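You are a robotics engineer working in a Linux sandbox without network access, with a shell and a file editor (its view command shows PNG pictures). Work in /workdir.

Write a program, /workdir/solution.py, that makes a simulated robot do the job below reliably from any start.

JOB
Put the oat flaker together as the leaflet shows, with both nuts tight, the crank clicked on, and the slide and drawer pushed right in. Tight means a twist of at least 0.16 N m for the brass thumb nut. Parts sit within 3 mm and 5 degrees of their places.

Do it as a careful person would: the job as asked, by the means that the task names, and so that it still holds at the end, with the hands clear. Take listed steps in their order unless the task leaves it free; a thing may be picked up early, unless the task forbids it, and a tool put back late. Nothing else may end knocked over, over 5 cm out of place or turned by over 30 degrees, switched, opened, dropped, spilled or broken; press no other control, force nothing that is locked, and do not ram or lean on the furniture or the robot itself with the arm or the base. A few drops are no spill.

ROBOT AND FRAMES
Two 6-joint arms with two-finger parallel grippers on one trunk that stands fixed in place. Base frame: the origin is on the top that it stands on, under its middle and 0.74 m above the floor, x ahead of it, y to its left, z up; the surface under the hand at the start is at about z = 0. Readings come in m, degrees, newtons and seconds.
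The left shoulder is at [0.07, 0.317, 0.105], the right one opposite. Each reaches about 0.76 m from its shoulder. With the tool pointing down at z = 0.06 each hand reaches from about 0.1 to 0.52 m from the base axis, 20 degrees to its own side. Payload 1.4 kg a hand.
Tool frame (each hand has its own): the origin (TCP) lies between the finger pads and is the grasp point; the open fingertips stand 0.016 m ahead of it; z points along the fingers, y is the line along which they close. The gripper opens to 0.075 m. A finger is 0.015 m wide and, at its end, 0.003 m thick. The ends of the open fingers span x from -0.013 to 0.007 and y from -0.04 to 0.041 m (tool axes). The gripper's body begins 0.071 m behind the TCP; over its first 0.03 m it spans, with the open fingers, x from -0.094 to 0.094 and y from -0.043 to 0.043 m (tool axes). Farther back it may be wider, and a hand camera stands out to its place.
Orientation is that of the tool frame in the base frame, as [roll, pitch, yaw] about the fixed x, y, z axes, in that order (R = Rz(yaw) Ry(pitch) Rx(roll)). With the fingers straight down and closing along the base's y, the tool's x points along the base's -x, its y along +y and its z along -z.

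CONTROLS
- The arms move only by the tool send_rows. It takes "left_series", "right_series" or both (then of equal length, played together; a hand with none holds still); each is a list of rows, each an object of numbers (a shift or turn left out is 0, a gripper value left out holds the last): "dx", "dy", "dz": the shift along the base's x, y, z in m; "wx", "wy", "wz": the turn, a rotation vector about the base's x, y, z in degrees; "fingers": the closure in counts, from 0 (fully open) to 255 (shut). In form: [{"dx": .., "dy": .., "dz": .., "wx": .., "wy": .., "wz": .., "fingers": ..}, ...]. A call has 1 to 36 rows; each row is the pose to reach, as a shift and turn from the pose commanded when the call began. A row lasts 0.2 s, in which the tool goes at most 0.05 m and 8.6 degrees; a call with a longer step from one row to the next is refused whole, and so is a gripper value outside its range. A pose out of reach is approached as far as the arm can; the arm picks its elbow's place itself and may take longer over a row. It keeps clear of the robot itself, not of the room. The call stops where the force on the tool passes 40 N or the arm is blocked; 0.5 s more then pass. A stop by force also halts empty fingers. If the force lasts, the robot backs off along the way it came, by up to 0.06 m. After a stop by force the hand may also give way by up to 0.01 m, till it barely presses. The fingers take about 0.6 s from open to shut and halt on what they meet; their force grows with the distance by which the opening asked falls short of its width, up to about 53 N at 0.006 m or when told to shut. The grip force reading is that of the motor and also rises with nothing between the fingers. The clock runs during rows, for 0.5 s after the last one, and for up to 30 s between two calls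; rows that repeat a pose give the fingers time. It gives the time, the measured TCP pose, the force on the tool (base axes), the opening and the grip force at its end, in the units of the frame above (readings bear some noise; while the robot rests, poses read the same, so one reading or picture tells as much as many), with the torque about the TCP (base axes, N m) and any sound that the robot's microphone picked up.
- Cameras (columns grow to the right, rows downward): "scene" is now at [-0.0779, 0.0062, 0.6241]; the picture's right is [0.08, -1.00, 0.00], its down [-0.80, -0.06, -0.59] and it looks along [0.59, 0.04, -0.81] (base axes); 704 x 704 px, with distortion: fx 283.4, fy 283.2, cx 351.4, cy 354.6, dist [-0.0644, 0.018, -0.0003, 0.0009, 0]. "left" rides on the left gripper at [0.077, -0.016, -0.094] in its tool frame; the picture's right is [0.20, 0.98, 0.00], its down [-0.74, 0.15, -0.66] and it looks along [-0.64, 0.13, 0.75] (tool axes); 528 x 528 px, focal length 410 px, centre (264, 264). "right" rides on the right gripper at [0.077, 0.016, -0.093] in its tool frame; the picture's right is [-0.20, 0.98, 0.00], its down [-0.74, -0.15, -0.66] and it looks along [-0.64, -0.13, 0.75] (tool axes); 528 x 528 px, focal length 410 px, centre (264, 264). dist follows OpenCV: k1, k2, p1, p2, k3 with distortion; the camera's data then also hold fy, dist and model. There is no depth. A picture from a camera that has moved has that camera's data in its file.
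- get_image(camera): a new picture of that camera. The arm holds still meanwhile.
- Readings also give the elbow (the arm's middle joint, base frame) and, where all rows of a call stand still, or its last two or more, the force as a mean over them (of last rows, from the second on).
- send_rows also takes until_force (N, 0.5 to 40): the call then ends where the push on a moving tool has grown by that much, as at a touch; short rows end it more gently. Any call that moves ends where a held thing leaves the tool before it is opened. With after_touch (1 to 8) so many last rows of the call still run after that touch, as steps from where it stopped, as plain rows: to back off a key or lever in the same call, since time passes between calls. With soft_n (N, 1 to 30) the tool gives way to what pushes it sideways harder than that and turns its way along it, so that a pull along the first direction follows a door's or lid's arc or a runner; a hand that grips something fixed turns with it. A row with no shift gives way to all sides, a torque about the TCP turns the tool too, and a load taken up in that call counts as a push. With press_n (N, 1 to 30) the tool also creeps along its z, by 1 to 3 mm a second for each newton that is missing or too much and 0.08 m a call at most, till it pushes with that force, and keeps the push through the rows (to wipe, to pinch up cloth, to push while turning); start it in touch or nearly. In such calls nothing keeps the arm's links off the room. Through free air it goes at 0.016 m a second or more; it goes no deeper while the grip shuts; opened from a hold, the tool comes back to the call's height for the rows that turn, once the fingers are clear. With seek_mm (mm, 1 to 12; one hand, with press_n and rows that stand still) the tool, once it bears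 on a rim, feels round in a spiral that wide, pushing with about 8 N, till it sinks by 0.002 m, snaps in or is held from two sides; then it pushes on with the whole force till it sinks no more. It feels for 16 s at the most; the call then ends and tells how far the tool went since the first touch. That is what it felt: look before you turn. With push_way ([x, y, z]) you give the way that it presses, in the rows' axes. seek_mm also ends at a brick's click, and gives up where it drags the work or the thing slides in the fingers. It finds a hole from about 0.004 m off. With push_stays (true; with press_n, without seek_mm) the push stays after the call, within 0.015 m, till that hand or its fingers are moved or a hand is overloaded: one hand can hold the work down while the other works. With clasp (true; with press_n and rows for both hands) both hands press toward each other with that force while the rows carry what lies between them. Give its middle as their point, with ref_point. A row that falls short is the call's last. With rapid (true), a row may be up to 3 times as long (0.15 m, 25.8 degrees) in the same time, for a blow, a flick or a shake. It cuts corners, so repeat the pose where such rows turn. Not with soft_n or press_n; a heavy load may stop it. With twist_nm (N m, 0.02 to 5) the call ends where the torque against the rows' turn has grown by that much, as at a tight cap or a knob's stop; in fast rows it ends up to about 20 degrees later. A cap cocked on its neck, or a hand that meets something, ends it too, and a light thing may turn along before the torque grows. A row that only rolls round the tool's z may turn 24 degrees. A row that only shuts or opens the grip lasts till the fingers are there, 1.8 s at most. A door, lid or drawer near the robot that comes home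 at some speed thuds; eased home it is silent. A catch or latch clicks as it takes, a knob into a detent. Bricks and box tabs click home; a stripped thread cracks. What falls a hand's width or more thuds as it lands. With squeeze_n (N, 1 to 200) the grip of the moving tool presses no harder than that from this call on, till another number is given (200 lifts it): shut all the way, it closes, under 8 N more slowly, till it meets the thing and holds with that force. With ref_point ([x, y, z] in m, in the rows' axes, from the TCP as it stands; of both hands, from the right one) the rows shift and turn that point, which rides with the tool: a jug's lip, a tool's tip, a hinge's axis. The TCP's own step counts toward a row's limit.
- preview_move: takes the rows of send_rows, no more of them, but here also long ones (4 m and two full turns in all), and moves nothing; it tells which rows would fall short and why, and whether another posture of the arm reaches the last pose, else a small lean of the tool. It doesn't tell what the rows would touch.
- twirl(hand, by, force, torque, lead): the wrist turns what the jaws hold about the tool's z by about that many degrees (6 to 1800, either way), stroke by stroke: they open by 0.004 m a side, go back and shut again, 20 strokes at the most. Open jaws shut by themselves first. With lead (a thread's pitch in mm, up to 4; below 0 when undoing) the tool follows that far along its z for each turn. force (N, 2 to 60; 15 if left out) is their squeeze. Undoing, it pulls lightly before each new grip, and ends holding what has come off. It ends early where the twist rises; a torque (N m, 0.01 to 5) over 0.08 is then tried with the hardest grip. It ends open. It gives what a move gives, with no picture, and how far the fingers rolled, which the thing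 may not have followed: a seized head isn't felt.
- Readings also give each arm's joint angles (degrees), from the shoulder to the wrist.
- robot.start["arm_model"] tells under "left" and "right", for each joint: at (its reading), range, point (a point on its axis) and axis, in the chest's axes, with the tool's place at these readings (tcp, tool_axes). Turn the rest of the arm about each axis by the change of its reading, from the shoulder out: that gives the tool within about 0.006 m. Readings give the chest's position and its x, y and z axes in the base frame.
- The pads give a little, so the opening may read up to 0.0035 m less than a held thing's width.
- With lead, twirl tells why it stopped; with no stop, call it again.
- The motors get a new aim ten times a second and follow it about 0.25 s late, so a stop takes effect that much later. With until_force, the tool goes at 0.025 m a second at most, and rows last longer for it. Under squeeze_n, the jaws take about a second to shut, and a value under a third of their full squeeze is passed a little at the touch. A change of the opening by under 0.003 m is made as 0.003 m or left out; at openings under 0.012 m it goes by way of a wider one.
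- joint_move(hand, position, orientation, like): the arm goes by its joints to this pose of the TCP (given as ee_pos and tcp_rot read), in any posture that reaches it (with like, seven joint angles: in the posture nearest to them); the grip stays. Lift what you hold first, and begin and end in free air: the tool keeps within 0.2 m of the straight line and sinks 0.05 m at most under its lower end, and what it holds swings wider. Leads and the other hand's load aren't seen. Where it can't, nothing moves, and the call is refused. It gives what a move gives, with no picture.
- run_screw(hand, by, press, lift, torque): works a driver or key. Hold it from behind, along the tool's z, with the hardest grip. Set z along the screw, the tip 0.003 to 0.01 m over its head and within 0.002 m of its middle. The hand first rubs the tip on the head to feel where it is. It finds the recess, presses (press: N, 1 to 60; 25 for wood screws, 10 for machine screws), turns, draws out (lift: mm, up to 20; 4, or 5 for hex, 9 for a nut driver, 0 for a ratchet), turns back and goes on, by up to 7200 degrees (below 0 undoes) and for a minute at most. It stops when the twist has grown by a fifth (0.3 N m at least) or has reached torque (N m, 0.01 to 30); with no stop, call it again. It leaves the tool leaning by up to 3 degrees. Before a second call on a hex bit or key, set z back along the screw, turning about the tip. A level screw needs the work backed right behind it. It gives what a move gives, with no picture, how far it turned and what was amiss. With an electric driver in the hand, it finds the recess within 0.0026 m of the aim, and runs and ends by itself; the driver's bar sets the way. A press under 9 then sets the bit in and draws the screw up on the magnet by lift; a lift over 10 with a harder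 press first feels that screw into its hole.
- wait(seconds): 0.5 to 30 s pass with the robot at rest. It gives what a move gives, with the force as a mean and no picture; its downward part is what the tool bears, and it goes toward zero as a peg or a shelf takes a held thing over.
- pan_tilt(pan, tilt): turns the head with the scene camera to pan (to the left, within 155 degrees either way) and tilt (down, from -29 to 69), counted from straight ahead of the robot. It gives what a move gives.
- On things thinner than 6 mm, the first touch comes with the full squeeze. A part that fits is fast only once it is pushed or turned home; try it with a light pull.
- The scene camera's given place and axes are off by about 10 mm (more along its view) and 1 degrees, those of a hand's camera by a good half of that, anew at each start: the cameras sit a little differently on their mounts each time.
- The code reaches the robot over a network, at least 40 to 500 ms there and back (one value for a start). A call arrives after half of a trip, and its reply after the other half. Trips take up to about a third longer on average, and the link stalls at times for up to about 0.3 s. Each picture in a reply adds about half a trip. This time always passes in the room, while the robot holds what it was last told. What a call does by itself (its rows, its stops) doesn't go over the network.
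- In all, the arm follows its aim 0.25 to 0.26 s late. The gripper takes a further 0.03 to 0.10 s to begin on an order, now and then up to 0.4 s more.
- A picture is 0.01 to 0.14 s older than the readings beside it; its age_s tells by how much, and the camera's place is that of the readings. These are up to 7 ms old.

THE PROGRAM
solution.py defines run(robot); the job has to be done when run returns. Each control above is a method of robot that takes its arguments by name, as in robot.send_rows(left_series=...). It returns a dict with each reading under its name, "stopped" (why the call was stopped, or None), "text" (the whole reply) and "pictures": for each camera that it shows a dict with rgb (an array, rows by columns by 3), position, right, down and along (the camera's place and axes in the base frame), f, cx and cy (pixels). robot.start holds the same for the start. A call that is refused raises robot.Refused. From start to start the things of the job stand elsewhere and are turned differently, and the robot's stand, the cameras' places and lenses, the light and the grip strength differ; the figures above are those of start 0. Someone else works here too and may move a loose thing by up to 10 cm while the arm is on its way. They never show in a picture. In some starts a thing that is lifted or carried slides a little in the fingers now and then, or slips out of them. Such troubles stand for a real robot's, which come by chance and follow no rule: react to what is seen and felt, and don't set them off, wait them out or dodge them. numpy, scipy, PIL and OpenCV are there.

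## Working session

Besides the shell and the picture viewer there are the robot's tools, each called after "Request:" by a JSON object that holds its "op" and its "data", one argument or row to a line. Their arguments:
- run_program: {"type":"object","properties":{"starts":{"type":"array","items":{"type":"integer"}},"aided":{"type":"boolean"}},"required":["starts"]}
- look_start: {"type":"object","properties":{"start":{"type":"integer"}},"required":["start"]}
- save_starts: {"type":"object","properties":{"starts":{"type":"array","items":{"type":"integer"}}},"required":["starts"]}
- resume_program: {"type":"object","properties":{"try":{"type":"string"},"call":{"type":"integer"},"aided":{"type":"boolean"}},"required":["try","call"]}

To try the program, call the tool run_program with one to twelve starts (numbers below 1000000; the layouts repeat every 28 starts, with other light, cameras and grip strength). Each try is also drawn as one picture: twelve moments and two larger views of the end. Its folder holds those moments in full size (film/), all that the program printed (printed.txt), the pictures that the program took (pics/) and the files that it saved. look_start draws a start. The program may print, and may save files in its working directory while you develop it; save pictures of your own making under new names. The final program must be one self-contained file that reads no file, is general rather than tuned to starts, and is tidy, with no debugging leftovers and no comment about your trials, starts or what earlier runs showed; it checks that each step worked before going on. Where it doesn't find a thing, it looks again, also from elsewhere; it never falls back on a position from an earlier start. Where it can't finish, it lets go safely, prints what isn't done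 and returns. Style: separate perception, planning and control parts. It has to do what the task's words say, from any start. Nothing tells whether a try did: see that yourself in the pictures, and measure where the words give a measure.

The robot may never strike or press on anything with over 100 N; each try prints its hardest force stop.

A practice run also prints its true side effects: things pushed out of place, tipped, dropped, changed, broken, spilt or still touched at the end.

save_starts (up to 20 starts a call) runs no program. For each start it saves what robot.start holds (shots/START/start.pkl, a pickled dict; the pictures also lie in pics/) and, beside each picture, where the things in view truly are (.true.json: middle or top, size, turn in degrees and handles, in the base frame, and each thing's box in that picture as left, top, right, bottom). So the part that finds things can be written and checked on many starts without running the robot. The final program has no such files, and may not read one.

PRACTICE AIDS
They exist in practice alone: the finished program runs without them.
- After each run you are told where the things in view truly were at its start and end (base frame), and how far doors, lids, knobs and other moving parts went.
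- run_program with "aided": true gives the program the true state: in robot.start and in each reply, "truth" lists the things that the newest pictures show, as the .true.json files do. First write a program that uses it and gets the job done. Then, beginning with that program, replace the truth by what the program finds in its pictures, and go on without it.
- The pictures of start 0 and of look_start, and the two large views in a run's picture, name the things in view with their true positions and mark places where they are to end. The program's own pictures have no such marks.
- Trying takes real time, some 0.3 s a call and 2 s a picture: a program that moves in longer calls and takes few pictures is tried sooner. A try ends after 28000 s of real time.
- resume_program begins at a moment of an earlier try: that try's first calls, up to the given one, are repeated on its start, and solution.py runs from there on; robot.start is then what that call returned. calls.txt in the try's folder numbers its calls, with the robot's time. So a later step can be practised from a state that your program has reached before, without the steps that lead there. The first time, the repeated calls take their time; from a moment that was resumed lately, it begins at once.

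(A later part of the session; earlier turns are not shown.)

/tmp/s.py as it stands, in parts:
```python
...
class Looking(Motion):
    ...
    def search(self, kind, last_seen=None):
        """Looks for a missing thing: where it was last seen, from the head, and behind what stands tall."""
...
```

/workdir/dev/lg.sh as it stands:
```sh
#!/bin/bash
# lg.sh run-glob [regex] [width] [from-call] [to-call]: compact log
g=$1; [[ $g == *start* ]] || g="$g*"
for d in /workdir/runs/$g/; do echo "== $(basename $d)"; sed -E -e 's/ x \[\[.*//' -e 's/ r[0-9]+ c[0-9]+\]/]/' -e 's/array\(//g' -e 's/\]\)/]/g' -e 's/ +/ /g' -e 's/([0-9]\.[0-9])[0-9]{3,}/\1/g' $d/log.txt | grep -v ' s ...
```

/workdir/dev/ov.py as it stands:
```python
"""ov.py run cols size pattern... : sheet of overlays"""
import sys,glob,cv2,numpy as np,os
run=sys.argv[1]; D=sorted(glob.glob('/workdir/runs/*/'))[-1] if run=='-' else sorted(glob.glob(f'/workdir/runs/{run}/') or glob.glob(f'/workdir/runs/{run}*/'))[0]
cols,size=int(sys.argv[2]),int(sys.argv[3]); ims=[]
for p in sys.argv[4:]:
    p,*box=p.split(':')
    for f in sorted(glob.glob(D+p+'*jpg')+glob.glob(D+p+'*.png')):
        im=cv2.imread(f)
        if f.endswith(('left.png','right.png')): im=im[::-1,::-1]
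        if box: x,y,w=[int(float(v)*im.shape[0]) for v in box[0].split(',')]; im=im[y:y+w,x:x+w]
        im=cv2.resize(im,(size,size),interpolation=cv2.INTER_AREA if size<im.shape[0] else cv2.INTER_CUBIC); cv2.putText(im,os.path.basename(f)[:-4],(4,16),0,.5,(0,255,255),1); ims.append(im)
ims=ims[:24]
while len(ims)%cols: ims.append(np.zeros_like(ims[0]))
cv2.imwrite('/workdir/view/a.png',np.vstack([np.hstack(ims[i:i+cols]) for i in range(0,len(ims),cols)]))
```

View /workdir/view/a.png

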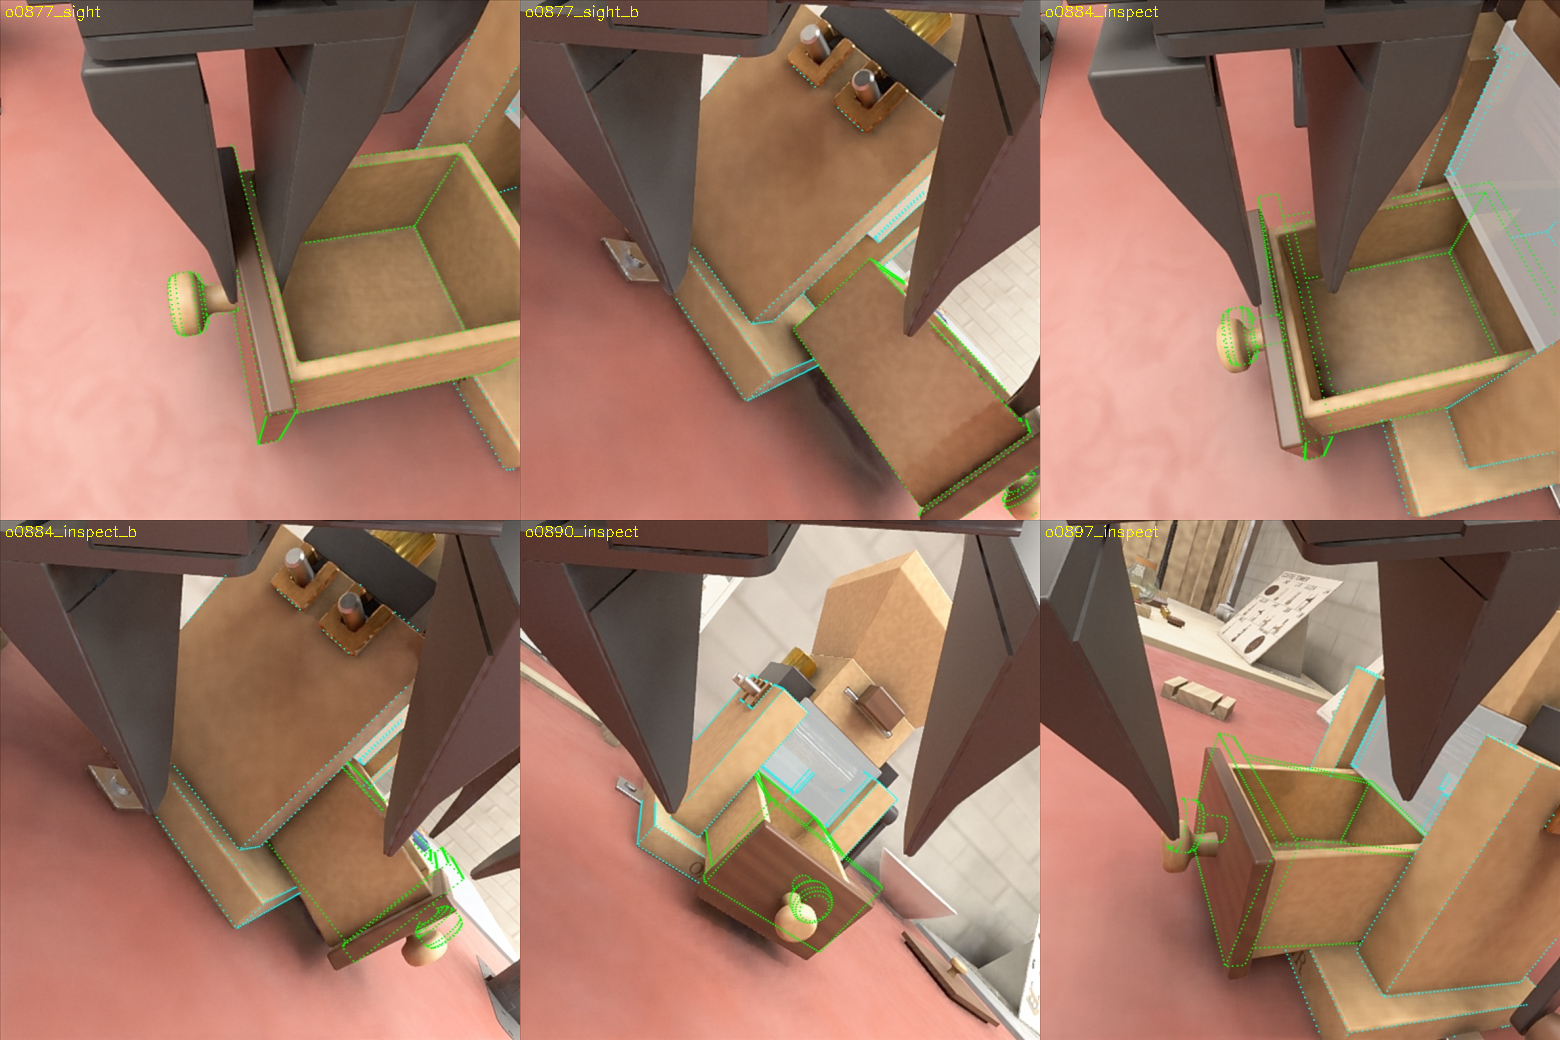

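```bash
cd /workdir && cat > dev/drawerstat.py <<'E'
import glob,re,sys
name=sys.argv[2] if len(sys.argv)>2 else 'drawer'
prev={'drawer':'slide','slide':'hopper','hopper':'crank'}[name]
for f in sorted(glob.glob('/workdir/runs/%s_start*/log.txt'%sys.argv[1])):
    L=open(f).read().split('CHECKPOINT '+prev)
    if len(L)<2: continue
    L=L[1].split('CHECKPOINT')[0].split('\n')
    sunk=[re.search(r'short (\S+)',l).group(1) for l in L if ' sunk ' in l]
    ent=[re.search(r'short (\S+)',l).group(1) for l in L if ' entered ' in l]
    err=[re.sub(r' +',' ',l.split(name)[1]) for l in L if 'error '+name in l]
    mv=[re.findall(r"\('(\w+)', (\d+), array\(\[([^\]]*)",l)[-1] for l in L if ' moves '+name in l]
    print(f.split('/')[3],mv[-1] if mv else '', 'in',' '.join(ent),'sunk',' '.join(sunk),'err',err[:1])
E
python3 dev/drawerstat.py '06[23]' | sed -E 's/ +/ /g' | cut -c1-200; grep -n -i -E 'BASE_TOP|CHEEK_END|GROOVE_FLOOR' src/c_parts.py | head; grep -n -A8 -i 'DRAWER =' src/c_parts.py; cat src/i_control.py | sed -n 60,183p
```

```text
062_start100 ('right', '95', '-0.01, 0.87, -0.5 ') in 1.9 sunk -1.5 err [' [-45.33 0.04 0.81 -0.04 -0.2 0.18]']
062_start101 ('right', '95', '-0.02, 0.87, -0.5 ') in 3.7 sunk -0.7 err [' [-46.61 -1.83 0.88 -0.49 0.15 0. ]']
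062_start102 ('right', '69', '-0.01, -0.34, -0.94') in 1.1 2.2 sunk -1.0 err [' [-47.33 1.13 0.11 0.25 0.29 -0.33]']
062_start103 ('right', '95', ' 0. , 0.87, -0.5 ') in 1.8 sunk -0.8 err [' [-47.28 0.12 1.11 0.01 -0.17 0.46]']
062_start104 ('right', '73', ' 0. , -0.17, -0.98') in -0.1 sunk 4.4 err [' [-51.22 -0.58 0.25 0.21 0.23 0.06]']
062_start105 ('right', '73', ' 0. , -0.17, -0.98') in 2.2 sunk -0.8 err [' [-46.29 -0.7 -0.63 -0.29 0.42 0.04]']
062_start106 ('right', '73', '-0. , -0.17, -0.99') in 1.0 sunk 6.3 err [' [-53.59 0.39 0.61 0.11 0.19 -0.03]']
062_start119 ('right', '69', '-0.01, -0.34, -0.94') in 1.5 sunk -0.8 err [' [-46.82 0.67 0.48 0.43 0.3 0.16]']
062_start96 ('left', '61', ' 0.03, -0.87, -0.5 ') in 1.5 sunk 0.2 err [' [-48.94 -0.05 -0.63 0.27 0.13 0.72]']
062_start97 ('right', '75', '-0. , -0.17, -0.98') in 1.8 sunk 0.8 err [' [-48.25 0.3 0.25 0.15 0.16 0.14]']
062_start98 ('left', '61', '-0.01, -0.87, -0.5 ') in 2.0 sunk -1.2 err [' [-45.41 1.18 0.72 -0.2 -0.14 -0.26]']
062_start99 ('right', '75', '-0. , -0.17, -0.98') in 1.9 sunk 0.4 err [' [-48.24 -0.59 0.52 -0.12 0.05 0.04]']
063_start109 ('left', '61', ' 0.01, -0.87, -0.5 ') in 0.9 sunk -2.0 err [' [-46.05 -1.17 0.93 -0.06 -0.13 -0.15]']
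063_start110 ('right', '95', ' 0.02, 0.87, -0.5 ') in 0.9 sunk -1.6 err [' [-43.62 0.89 0.96 -0.25 0.17 0.03]']
063_start111 ('right', '69', ' 0. , -0.34, -0.94') in 1.8 sunk -0.8 err [' [-46.57 -1.13 0.12 0.15 -0.08 0.09]']
063_start112 ('left', '61', ' 0.01, -0.87, -0.5 ') in 1.1 sunk -0.5 err [' [-47.37 -0.35 0.72 -0.46 0.09 -0.46]']
063_start113 ('left', '82', '-0. , 0.17, -0.98') in 5.2 sunk 22.0 19.3 17.3 14.0 12.0 8.9 err []
063_start114 ('right', '73', '-0. , -0.17, -0.98') in 5.3 sunk -0.5 err [' [-46.31 0.18 0.72 0.11 0.03 0.01]']
063_start115 ('right', '95', '-0. , 0.87, -0.5 ') in 1.9 sunk -0.5 err [' [-46.28 -0.38 0.82 -0.19 -0.4 0.05]']
063_start116 ('right', '94', ' 0.01, 0.87, -0.5 ') in 1.0 sunk -1.2 err [' [-46.08 0.24 0.24 -0.04 -0.21 0.18]']
063_start117 ('left', '80', '-0. , 0.18, -0.98') in 0.8 sunk -0.8 err [' [-43.52 0.36 -0.17 0.09 -1.56 0.01]']
063_start118 ('right', '73', '-0. , -0.18, -0.98') in 2.3 sunk 7.7 err []
7:SLOT_FLOOR, GROOVE_FLOOR, BASE_TOP, CHEEK_IN, CHEEK_OUT, CHEEK_END = 107.9, 78.8, 17.8, 39.35, 63.15, 50.0
23:    solids = [block((-75.3, 59.6), (-75.3, 75.3), (1.5, BASE_TOP)),
24:              block((41.8, CHEEK_END), (-CHEEK_IN, CHEEK_IN), (BASE_TOP, 76.1)), block((-3, 23), (-101, 101), (0, 7), 0)]
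26:        ys, upper = (CHEEK_IN * side, CHEEK_OUT * side), (GROOVE_FLOOR, CHEEK_TOP)
27:        solids += [block((-CHEEK_END, CHEEK_END), ys, (BASE_TOP, GROOVE_FLOOR)),
28:                   block((-24.1, 24.1), ys, (GROOVE_FLOOR, SLOT_FLOOR)), block((-7, 7), ys, (SLOT_FLOOR, CHEEK_TOP)),
31:            solids += [block((24.1 * end, 35.8 * end), ys, upper), block((40.5 * end, CHEEK_END * end), ys, upper),
        opening = self.opening if opening is None else min(opening, self.FULL_OPENING)
        return hand_spheres(int(round(opening / MM)), int(self.nominal_camera[1, 3] / MM))

    def penalties(self, tools):
        """What it costs for each of some poses that the tool has met with trouble at or near it."""
        costs = np.zeros(len(tools))
        for T, penalty in self.refused:
            costs[(np.abs(tools - T)[:, :3] * [4, 4, 4, 22]).max(axis=(1, 2)) < 1] += penalty
        return costs

    def joints_for(self, poses):
        joints, slack = self.kin.solve([displaced(T, -self.correction) for T in poses])
        if slack.min() < -5:
            raise Trouble("the %s arm cannot reach" % self.side)
        return np.clip(joints, self.kin.low + 0.5, self.kin.high - 0.5)

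    def bracing(self, joints, force, point):
        """By how much the joints' commands must lead for a point of the tool to push with a force."""
        places = self.kin.chain(joints + np.vstack([np.zeros(6), 0.01 * np.eye(6)]))[0] @ np.r_[point, 1]
        levers = (places[1:, :3] - places[0, :3]) / np.radians(0.01)
        return np.degrees(levers @ force / self.STIFFNESS)

    def _commands(self, joints, leads):
        """The poses to send, and for each the row of joints that it belongs to."""
        ahead = []
        for q, lead in zip(joints, leads):
            self.heading, self.trend = np.clip(np.array([self.heading, self.trend]) + (q - self.aim) / 0.12, -1, 1)
            self.aim = q
            ahead.append(q + self.FRICTION * self.heading + lead)
        commands = [(self.command, 0)]
        for k, T in enumerate(self.nominal.chain(ahead)[0]):
            commands += [(step, k) for step in between(commands[-1][0], T, 0.049, 8.4)]
        return commands[1:]

    def _rows(self, poses):
        """Rows that lead through poses; their turns count on past half a turn."""
        steps = [np.zeros(6)]
        for T in poses:
            step = difference(self.command, T)
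            steps.append(min(step, step - np.r_[0, 0, 0, 360 * unit(step[3:])], key=lambda each: norm(each - steps[-1])))
        return [dict(zip(("dx", "dy", "dz", "wx", "wy", "wz"), map(float, step))) for step in steps[1:]]

    def _grip(self, opening):
        return {} if opening is None else {"fingers": float(np.clip(255 * (1 - opening / self.FULL_OPENING), 0, 255))}

    def allows(self, joints, openings=None):
        """Whether the robot would go through rows of joints; it keeps the arms away from itself."""
        picked = np.unique(np.linspace(len(joints) - 1, 0, 36).astype(int))
        rows = [dict(row, **self._grip(opening)) for row, opening in
                zip(self._rows(self.nominal.chain(joints[picked])[0]), np.broadcast_to(openings, len(joints))[picked])]
        try:
            text = self.robot.preview_move(**{self.side + "_series": rows})["text"]
        except self.robot.Refused:
            return False
        if "fall short" in text: log("preview", len(joints), text[:5], text[text.find("("):][:100])  #D
        return "fall short" not in text

    def play(self, joints, opening=None, forces=None, point=(0, 0, 0), **options):
        """Leads the arm through rows of joints, pushing with the forces; gives the reason if it was stopped."""
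        leads = np.zeros((len(joints), 6))
        if forces is not None:
            leads += [self.bracing(q, f, point) for q, f in zip(joints, np.broadcast_to(forces, (len(joints), 3)))]
        if self.weight:
            leads += [self.bracing(q, self.weight * Z, self.centre) for q in joints]
        grips = [self._grip(width) for width in np.broadcast_to(opening, len(joints))]
        commands = self._commands(joints, leads)
        for first in range(0, len(commands), 36):
            part = commands[first:first + 36]
            rows = [dict(row, **grips[k]) for row, (_, k) in zip(self._rows(T for T, _ in part), part)]
            stopped = self._send(rows, options)
            self.command, self.adrift = part[-1][0], self.adrift + 1
            if stopped:
                self.count_from_here()
                self.command, self.adrift = self.read_pose, np.inf
                return stopped
        return None

    def _send(self, rows, options):
        try:
            self.note(self.robot.send_rows(**{self.side + "_series": rows}, **options))
        except self.robot.Refused as refusal:
            return "refused (%s)" % refusal
        hindrance = next((key for key in self.reply if "out of reach" in key or "leant on" in key), None)
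        if hindrance:
            self.refused.append((self.goal, np.inf))
        return self.reply["stopped"] or hindrance

    def count_from_here(self):
        """Has the next move made up for friction from where the joints are, not from where they were sent."""
        self.heading, self.aim = np.zeros(6), self.joints

    def anchor(self):
        """In free air, names the commanded pose outright, since stops and long chains of shifts leave it in doubt."""
        if self.adrift < 8:
            return
        angles = Rotation.from_matrix(self.command[:3, :3]).as_euler("xyz", degrees=True)
        try:
            self.note(self.robot.joint_move(hand=self.side, position=self.command[:3, 3].tolist(),
                                            orientation=angles.tolist(), like=list(self.reply[self.side + "_joint angles"])))
            self.adrift = 0
        except self.robot.Refused:
            pass

    def through(self, poses, **options):
        return self.play(self.joints_for(poses), **options)

    def line(self, T, step=0.02, **options):
        return self.through(between(self.goal, T, step, 300 * step), **options)

    def fingers(self, opening, **options):
        return self.play([self.aim], opening, **options)

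    def spread(self, opening):
        """Sets the empty fingers so far apart, unless they about are, or no opening is asked for."""
        if opening is not None and abs(self.opening - min(opening, self.FULL_OPENING)) > 0.0025:
            self.fingers(opening)

    def settle(self, T, **options):
        """Moves straight to a pose, slowly at the end so that the joints do not overshoot."""
        self.count_from_here()
        step = difference(T, self.goal)
        length = max(norm(step[:3]), norm(step[3:]) / 400, 1e-6)
        left = [d for d in (0.0, 0.002, 0.005, 0.01, 0.018, *np.arange(0.03, length, 0.02)) if d < length]
        return self.through([displaced(T, step * d / length) for d in left[::-1]], **options)
```

```bash
cd /workdir && N=70 dev/lg.sh 063_start108 . 170 405 470 | grep -v stroke; ls runs/063_start108 | grep -E '^o04[0-6]'| tr '\n' ' '; sed -n 1,28p src/l_fastening.py; python3 dev/drawerstat.py '06[23]' slide | sed -E 's/ +/ /g' | cut -c1-200
```

```text
== 063_start108
[407 540s] fit sight nut 0.69/88 frame 0.63/137
[409 542s] fit sight nut 0.76/88 frame 0.61/110
[409 542s] hover [-1.33 0.89 -0.95 -0.17 0.03 -0.02] [ 0. 0. -0.]
[410 544s] pulled 0 [ 1.56 -0.99 5.81 0.12 -0.01 -0.01] [-1.6 1.9 -3.7]
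[414 546s] fit sight nut 0.68/87 frame 0.64/133
[416 548s] fit sight nut 0.76/88 frame 0.60/104
[416 548s] hover [-1.85 1.21 -0.34 0.03 0.36 0.13] [ 0.28 0.02 -0. ]
[417 551s] pulled 1 [ 0.82 -0.17 4.98 0.11 0.13 0.13] [-3.2 1.8 -3.5]
[420 552s] fit sight nut 0.67/87 frame 0.65/135
[422 554s] fit sight nut 0.84/87 frame 0.58/108
[422 554s] hover [-2.99 0.42 -0.21 0.3 1.65 0.03] [0.32 0.77 0. ]
[423 556s] pulled 2 [ 0.29 0.85 2.43 0.3 0.67 -0.11] [-2.4 1.8 -3.8]
[427 559s] fit inspect nut 0.43/110 frame 0.63/101
[432 565s] fit inspect nut 0.35/135 frame 0.75/361
[437 576s] fit inspect nut 0.20/115 frame 0.71/323
[437 576s] TROUBLE left nut the nut is not in its place
o0400_before_grasp.jpg o0404_sight.jpg o0407_sight.jpg o0409_sight.jpg o0414_sight.jpg o0416_sight.jpg o0420_sight.jpg o0422_sight.jpg o0427_inspect.jpg o0432_inspect.jpg o0437_inspect.jpg # =====================================================================================
# Control: screwing and pushing home
# =====================================================================================


class Fastening(Handling):
    """What makes a part fast once it has been put in."""

    TIGHT = 0.36

    def start_thread(self, nut, seat):
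        """Sets a held nut on its stud.  The thread has caught when a light pull leaves the nut there."""
        misses = []
        for _ in range(10):
            self.carry(nut, seat)
            self.sight(nut, seat.base)
            places = self.hover(nut, seat, misses)
            self.lead(nut, places + places[::-1] + [pose(-0.004 * seat.inward) @ places[0]])
            log("pulled", len(misses) - 1, difference(seat.place, nut.pose) * U, nut.holder.force)  #D
            if seat.out(nut.pose) < seat.depth:
                return self.lead(nut, [seat.place])
        raise Trouble("the nut does not catch on its thread")

    def screw_down(self, nut, seat):
        """Turns a nut down stroke by stroke, with a grip that slips before it could harm the thread."""
        arm, tools = turning_strokes(self.world, nut)
        if tools is None or len(tools) < 5:
            raise Trouble("no hand can turn the nut")
062_start100 ('left', '8', ' 0.5 , 0.01, -0.87') in 2.3 sunk 0.3 err [' [-41.64 -0.39 -0.7 -0.03 -0.75 -0.04]']
062_start101 ('right', '11', ' 0.34, 0.01, -0.94') in 0.2 sunk 10.2 6.3 err [' [-48.12 -4.34 -1.23 -1.66 -0.48 2.23]']
062_start102 ('right', '8', ' 0.5 , -0.01, -0.87') in 0.5 sunk 0.5 err [' [-42.06 0.02 -0.81 -0.15 -1.16 1.17]']
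062_start103 ('left', '6', ' 0.64, 0. , -0.77') in 1.1 sunk 0.1 err [' [-40.82 1.21 -0.84 -0.09 -0.19 -1.06]']
062_start104 ('right', '8', ' 0.5 , 0.01, -0.87') in 1.1 sunk 0.2 err [' [-42.52 -1.06 -0.65 -0.59 0.36 -0.68]']
062_start105 ('left', '8', ' 0.5 , 0. , -0.87') in 1.1 sunk -0.7 err [' [-40.14 1.5 -0.9 0.94 0.88 0.84]']
062_start106 ('right', '8', ' 0.5 , -0.01, -0.87') in 0.9 sunk -1.4 err [' [-39.4 1.82 -0.42 -0.35 0.07 -0.94]']
062_start119 ('right', '8', ' 0.5 , -0.01, -0.86') in -0.7 sunk -1.1 err [' [-40.25 0.71 -0.67 -0.31 -0.48 0.53]']
062_start96 ('right', '8', ' 0.5 , 0.01, -0.86') in 0.8 sunk -1.5 err [' [-39.96 -1.61 -0.54 -0.45 0.59 -0.55]']
062_start97 ('right', '8', ' 0.5 , -0.01, -0.87') in 1.4 sunk -1.7 err [' [-40.34 0.74 -0.18 -0.27 -0.34 0.09]']
062_start98 ('right', '8', ' 0.5 , -0. , -0.87') in 0.7 sunk -1.4 err [' [-40.21 0.56 -0.46 -0.58 0.75 -1.22]']
062_start99 ('right', '8', ' 0.5 , -0. , -0.87') in 1.8 sunk -0.4 err [' [-39.99 0.4 -0.67 -0.23 0.27 -0.89]']
063_start109 ('left', '8', ' 0.5 , 0. , -0.86') in 1.8 sunk 3.3 err [' [-44.26 3.49 -1.41 1.18 1.16 -1.35]']
063_start110 ('right', '6', ' 0.64, -0.02, -0.77') in 4.4 3.3 3.8 3.7 4.4 3.6 3.5 6.2 4.1 3.5 4.5 3.4 6.9 10.3 3.9 8.3 6.0 4.5 5.6 3.7 5.4 5.2 6.0 5.3 2.5 sunk 6.4 err [' [-48.31 -2.58 -0.54 0.52 -0.2
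063_start111 ('right', '8', ' 0.5 , 0.01, -0.87') in -0.2 sunk -2.5 err [' [-38.01 -1.03 -0.3 -0.61 0.69 -0.49]']
063_start112 ('left', '8', ' 0.5 , 0.01, -0.87') in -0.8 sunk 1.6 err [' [-43.7 0.01 -0.66 0.26 -0.81 -0.72]']
063_start113 ('left', '8', ' 0.5 , 0.01, -0.87') in 0.3 sunk -1.5 err [' [-39.37 -0.64 -0.87 0.41 0.23 -0.49]']
063_start114 ('right', '11', ' 0.34, -0.01, -0.94') in 1.3 sunk 10.3 5.0 err [' [-44.73 -2.97 -2.23 -1.64 -0.21 0.64]']
063_start115 ('left', '6', ' 0.64, 0. , -0.77') in 0.2 sunk -0.2 err [' [-41.7 1.22 -0.46 0.47 -0.34 -1.78]']
063_start116 ('left', '8', ' 0.5 , 0.01, -0.87') in -0.2 sunk -2.0 err [' [-38.18 -0.45 -0.81 0.84 0.99 1.6 ]']
063_start117 ('right', '8', ' 0.5 , -0. , -0.86') in 0.6 sunk -0.1 err [' [-39.82 -0.35 -0.81 -0.05 -0.68 0.64]']
063_start118 ('right', '8', ' 0.49, 0. , -0.87') in 0.7 sunk -0.8 err [' [-41.3 0.06 -0.04 -0.25 -0.58 -0.39]']
```

```bash
cd /workdir && python3 dev/ov.py 063_start108 3 500 o0409 o0416 o0422 o0427 o0432 o0437; grep -h -E ' pulled ' runs/06[23]_start*/log.txt | sed -E 's/ +/ /g; s/\[ /[/g' | awk '{print $6, $9}' | sort -k2 -n | awk '{printf "%s:%s ", $1,$2}'
```

```text
0:0.76 0:1.05 0:1.18 0:1.46 0:1.58 0:1.58 0:1.61 0:1.61 0:1.62 0:1.67 0:1.75 0:1.76 2:1.76 0:1.8 0:1.87 0:1.95 0:1.98 0:2.01 0:2.01 0:2.03 1:2.19 0:2.2 1:2.37 2:2.43 0:2.45 0:2.45 2:2.51 0:2.52 1:2.53 0:2.64 5:2.66 7:2.68 1:2.8 0:2.83 0:2.85 3:2.94 0:3.02 1:3.04 0:3.06 2:3.07 0:3.13 4:3.16 0:3.23 3:3.28 0:3.42 1:3.52 8:3.54 0:3.58 0:3.63 0:3.73 1:3.98 0:3.99 1:4.04 0:4.07 0:4.1 1:4.13 0:4.17 0:4.41 0:4.51 2:4.58 1:4.61 3:4.65 0:4.9 6:4.93 4:4.95 4:4.97 0:4.98 1:4.98 1:5. 5:5.1 1:5.12 2:5.21 1:5.25 3:5.47 6:5.57 0:5.81 0:5.87 6:6.1 0:6.11 7:6.23 4:6.25 1:6.26 0:6.28 2:6.35 2:6.36 2:6.41 0:6.42 1:6.44 2:6.52 2:6.66 9:6.85 4:6.99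 0:7.52 0:7.69 3:7.8 5:7.85 7:7.94 5:8.26 1:8.36 3:8.62 3:8.66 8:9.48 
```

View /workdir/view/a.png

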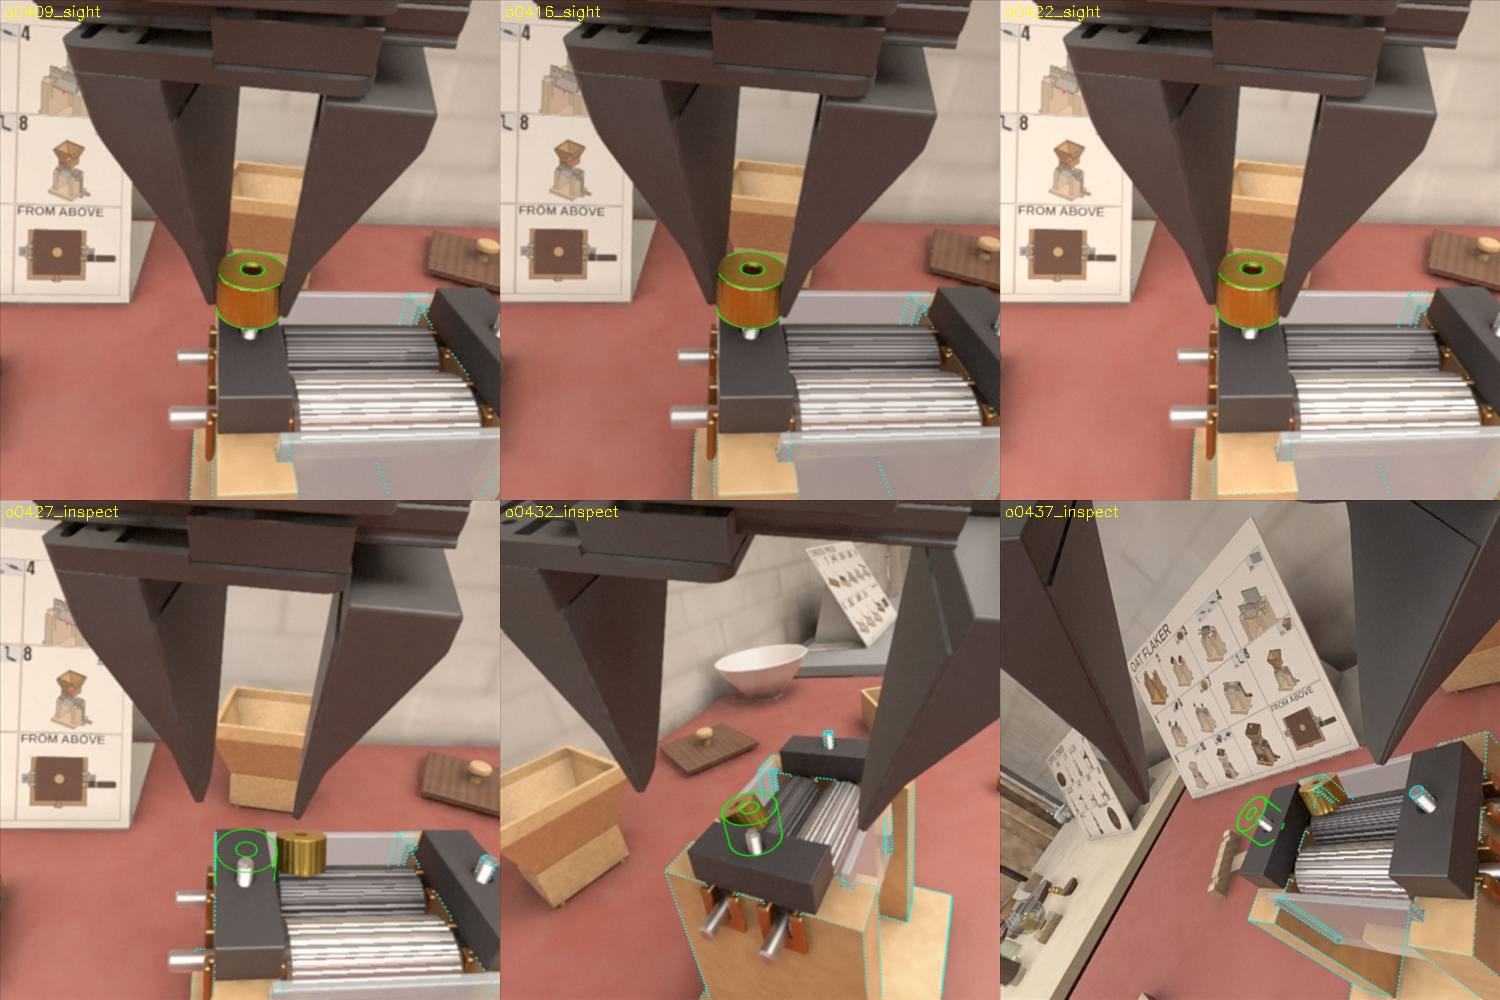

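```bash
cd /workdir && N=34 dev/lg.sh 063_start107 'hover|entered|moves|closed|TROUB|sight' 200 740 800; grep -E 'error (clamp|guard|nut)' runs/063_start107/log.txt | cut -c1-150; ls runs/063_start107 | grep -E '^o07[6-9]'| tr '\n' ' '
```

```text
== 063_start107
[744 1160s] closed 6.1 5.9 [-0.96 2.38 -0.38 -0.26 0.03 -0.02] [-0.2 0.1 2.6]
[746 1162s] fit sight hopper 0.57/511
[758 1186s] moves hopper [160.1 80.79 56.1 ] [('right', 78, [ 0.77, 0.01, -0.64], [357.44, 50.92])]
[765 1203s] closed 5.5 5.9 [ 0.28 -0.77 -0.36 0.08 0.27 -0.09] [-1. -1.4 1.2]
[767 1204s] fit sight hopper 0.75/121
[775 1213s] fit sight hopper 0.61/761 frame 0.76/386
[778 1215s] fit sight hopper 0.61/778 frame 0.76/393
[778 1215s] hover [ 0.83 0.15 -2.66 -0.28 0.12 0.04] [ 0. -0. 0.]
[779 1217s] entered 0 short 20.9 [ 5.05 -3.73 20.85 1.6 -2.29 -0.92] [-0.2 -0.9 3.6]
[783 1220s] fit sight hopper 0.81/779 frame 0.74/386
[783 1220s] hover [-3.36 2.6 -0.35 0.35 2.18 -0.16] [0.26 0.13 0. ]
[784 1223s] entered 1 short 13.1 [ 4.97 1.79 13.09 1.26 -1.47 -0.23] [0.7 1.1 2.1]
[788 1226s] fit sight hopper 0.77/662 frame 0.72/393
[788 1226s] hover [-1.65 -0.07 -3.08 -1.01 1.24 -0.06] [-0.39 -0.03 -0. ]
[789 1229s] entered 2 short 13.3 [ 4.7 1.69 13.26 1.37 -1.33 -0.44] [-0.4 1.4 2.5]
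[793 1232s] fit sight hopper 0.80/659 frame 0.68/385
[793 1232s] hover [-0.77 1. -1.07 -0.16 0.74 -0.12] [-1.44 0.29 -0. ]
[794 1235s] entered 3 short 12.7 [ 4.6 2.83 12.71 1.31 -1.24 -0.81] [1. 1.6 2.4]
[798 1238s] fit sight hopper 0.75/663 frame 0.64/394
[798 1238s] hover [-2.95 -0.81 -0.96 -0.81 1.34 -0.13] [-0.25 0.52 -0. ]
[799 1241s] entered 4 short 12.7 [ 6.26 2.99 12.68 1.55 -1.63 -0.7 ] [1.6 2.2 2.7]
[296 419s r532 c56] error guard [ 0.16 -2.35 -1.01 -1.03  0.3  -0.21]
[340 486s r638 c59] error guard [ 0.14 -1.01 -0.04 -0.38 -0.17 -0.23]
[366 517s r677 c61] error clamp [ 0.08 -0.17  0.74 -0.07  0.36  0.42]
[390 543s r708 c63] error clamp [-0.33  0.57  1.04  0.33  0.39 -0.08]
[416 584s r750 c66] error nut [ 0.42 -0.2   7.09 -0.28 -0.85  0.09]
[535 828s r1008 c70] error nut [ 0.83  0.47  6.99  0.08 -1.04 -0.37]
o0763_before_grasp.jpg o0767_sight.jpg o0775_sight.jpg o0775_sight_b.jpg o0778_sight.jpg o0778_sight_b.jpg o0783_sight.jpg o0783_sight_b.jpg o0788_sight.jpg o0788_sight_b.jpg o0793_sight.jpg o0793_sight_b.jpg o0798_sight.jpg o0798_sight_b.jpg 
```

```bash
cd /workdir && python3 dev/ov.py 063_start107 2 750 o0788 o0798; grep -n -B1 -A12 'def hopper\|^HOPPER' src/c_parts.py | head -60;  python3 dev/drawerstat.py '06[23]' hopper | sed -E 's/ +/ /g' | cut -c1-150
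```

```text
7-SLOT_FLOOR, GROOVE_FLOOR, BASE_TOP, CHEEK_IN, CHEEK_OUT, CHEEK_END = 107.9, 78.8, 17.8, 39.35, 63.15, 50.0
8:HOPPER_TOP, HOPPER_FRONT, MOUTH = 106.2, 42.0, (20.1, 25.0)
9-
10-
11-def circle(axis, middle, radius, level):
12-    corners = ring(axis, middle, radius, level)
13-    return np.vstack([corners, corners[:1]])
14-
15-
16-def knob(axis, middle, radius, start, end):
17-    edge = np.sign(end - start)
18-    return lathed(axis, middle, [(start, radius - 3), (start + edge, radius - 1), (start + 3 * edge, radius),
19-                                 (end - 3 * edge, radius), (end - edge, radius - 1), (end, radius - 3)], 0.3, 20)
20-
--
59-
60:def hopper_shape():
61-    solids = [block((31.8 * end, 35.2 * end), (-36, 36), (-6, 0), 0.5) for end in BOTH]
62-    sections = ((HOPPER_FRONT, 37.8, 40), (31.9, 20.8, 40), (60.2, 60.2, 92.7), (54.3, 54.3, 92.7))
63-    for side in BOTH:
64-        wall = (54.3 * side, 60.2 * side)
65-        solids += [block(wall, (-60.2, 60.2), (92.7, HOPPER_TOP)), block((-54.3, 54.3), wall, (92.7, HOPPER_TOP)),
66-                   block((31.9 * side, HOPPER_FRONT * side), (-37.8, 37.8), (0, 40)),
67-                   block((-31.9, 31.9), (20.8 * side, 37.8 * side), (0, 40)),
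68-                   Solid([(x * side, y * end, z) for x, y, z in sections for end in BOTH]),
69-                   Solid([(x * end, y * side, z) for x, y, z in sections for end in BOTH])]
70-    slot = [(-HOPPER_FRONT, 26.4 * side, MOUTH[level]) for side, level in ((1, 0), (-1, 0), (-1, 1), (1, 1), (1, 0))]
71-    return Shape(solids, [slot])
72-
--
100-FRAME, BUSH, CLAMP, CRANK = frame_shape(), bush_shape(), clamp_shape(), crank_shape()
101:HOPPER, SLIDE, DRAWER, LID, REST = hopper_shape(), slide_shape(), drawer_shape(), lid_shape(), rest_shape()
102-SHORT_ROLLER = roller_shape(80)
103-LONG_ROLLER = roller_shape(92, rod(1, (0, 0), 8, (-80, -72), 1.5))
104-LEAFLET, BOWL = leaflet_shape(), Shape([lathed(2, (0, 0), [(0, 35), (35, 72), (74, 95)])], spacing=0.004)
105-GUARD = Shape([block((-1.9, 1.9), (-43.5, 43.5), (0, 60))], spacing=0.0015, clear=True)
106-GUARD_BLOCK = Shape([block((-38, 38), (-30, 30), (0, 17.7))])
107-NUT = Shape([rod(2, (0, 0), 11.9, (0, 16))], [circle(2, (0, 0), 4.1, z) for z in (0, 16)], 0.001)
108-
109-FINGER_OUTLINE = np.array([(-57.9, 2.86, -43.8), (-16.65, 0.05, 1.85), (-4.2, 0.05, 15.6), (6.1, 0.05, 15.65),
110-                           (6.85, 2.7, 16), (7, 7.55, -11.6), (7.1, 22.9, -48.8)])
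111-
112-
113-@functools.lru_cache(maxsize=None)
062_start100 ('right', '41', '-0.01, 0.77, -0.64') in 2.2 sunk 0.2 err [' [ 0.17 -0. -0. 0.3 0.03 -0.04]']
062_start101 ('left', '21', ' 0.77, 0.02, -0.64') in 2.3 sunk 0.3 err [' [ 0.38 -0.38 0.29 -0.1 -0.03 -0.15]']
062_start102 ('right', '41', ' 0.02, 0.77, -0.64') in 3.6 sunk 1.6 1.6 1.0 err [' [-0.5 0.33 0.15 -0.02 0.09 0.22]']
062_start103 ('right', '41', ' 0. , 0.77, -0.64') in 2.4 sunk 0.4 err [' [ 1.29 -0.25 0.15 0.22 0.01 0.16]']
062_start104 ('right', '19', '-0. , 0.87, -0.5 ') in 2.7 sunk 0.7 err [' [ 0.43 -0.7 0.38 -0.03 0.07 0.93]']
062_start105 ('right', '41', '-0. , 0.77, -0.64') in 10.6 1.9 sunk -0.1 err [' [ 0.94 0.01 0.01 0.29 0.01 -0.27]']
062_start106 ('right', '19', ' 0.01, 0.87, -0.5 ') in 10.9 10.5 10.6 24.3 2.2 sunk 0.0 err [' [ 0.69 -1.09 0.03 0.01 -0.12 -0.16]']
062_start119 ('right', '77', ' 0.64, -0.01, -0.77') in 2.6 sunk 0.6 err [' [-0.4 -0.4 0.18 -0.1 -0.2 0.11]']
062_start96 ('right', '77', ' 0.64, 0.02, -0.77') in 3.0 sunk 1.0 err [' [-0.33 -0.58 0.24 0.05 -0.11 0.02]']
062_start97 ('right', '41', ' 0.01, 0.77, -0.64') in 2.6 sunk 0.3 err [' [ 0.12 -0.61 0.15 -0. 0.22 -0.13]']
062_start98 ('right', '41', ' 0.01, 0.77, -0.64') in 3.4 sunk 1.5 1.0 err [' [ 0.03 -0.12 0.15 0.03 0.11 0.6 ]']
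062_start99 ('right', '41', ' 0. , 0.77, -0.64') in 24.2 2.5 sunk 0.5 err [' [-0.07 -0.89 0.01 0.26 0.07 -0.45]']
063_start107 ('right', '78', ' 0.77, 0.01, -0.64') in 20.9 13.1 13.3 12.7 12.7 21.3 13.8 13.9 12.9 14.0 23.2 13.9 13.8 13.5 13.7 12.4 14.0 14.3 14.0 2
063_start109 ('right', '78', ' 0.77, 0.01, -0.64') in 3.5 sunk 1.5 1.3 1.6 1.0 err [' [ 0.22 -0.58 -0.11 0.01 -0.22 -0.15]']
063_start110 ('right', '41', ' 0.02, 0.77, -0.64') in 2.7 sunk 0.7 err [' [ 0.41 -0.17 0.01 0.18 0.16 -0.98]']
063_start111 ('right', '40', '-0.01, 0.87, -0.5 ') in 24.9 5.7 sunk 0.9 err [' [-0.33 0.33 0.01 0.05 0.02 0.14]']
063_start112 ('left', '78', ' 0.77, 0.01, -0.64') in 7.6 6.1 sunk 3.7 0.2 err [' [ 0.59 -0.77 0. 0.07 0.11 0.01]']
063_start113 ('right', '41', '-0.02, 0.77, -0.64') in 24.6 25.9 2.4 sunk 0.6 err [' [ 0.88 -0.16 0.16 -0.01 -0.06 0.18]']
063_start114 ('left', '21', ' 0.77, -0.01, -0.64') in 2.7 sunk 0.8 err [' [ 1.22 -0.45 0.39 -0.06 -0.1 -0.13]']
063_start115 ('right', '41', '-0. , 0.77, -0.64') in 2.2 sunk 0.2 err [' [ 0.04 -0.46 -0.17 0.16 0.04 -0.18]']
063_start116 ('right', '41', ' 0.01, 0.77, -0.64') in 2.6 sunk 0.4 err [' [ 0.49 0.21 -0.16 0.07 -0. 1.09]']
063_start117 ('right', '41', ' 0. , 0.77, -0.64') in 1.8 sunk -0.2 err [' [ 0.78 0.6 0.25 0.02 -0.27 -0.27]']
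063_start118 ('right', '20', ' 0.87, -0. , -0.5 ') in 2.6 sunk 0.6 err [' [ 0.05 -1.46 -0.04 0.16 0.33 0.65]']
```

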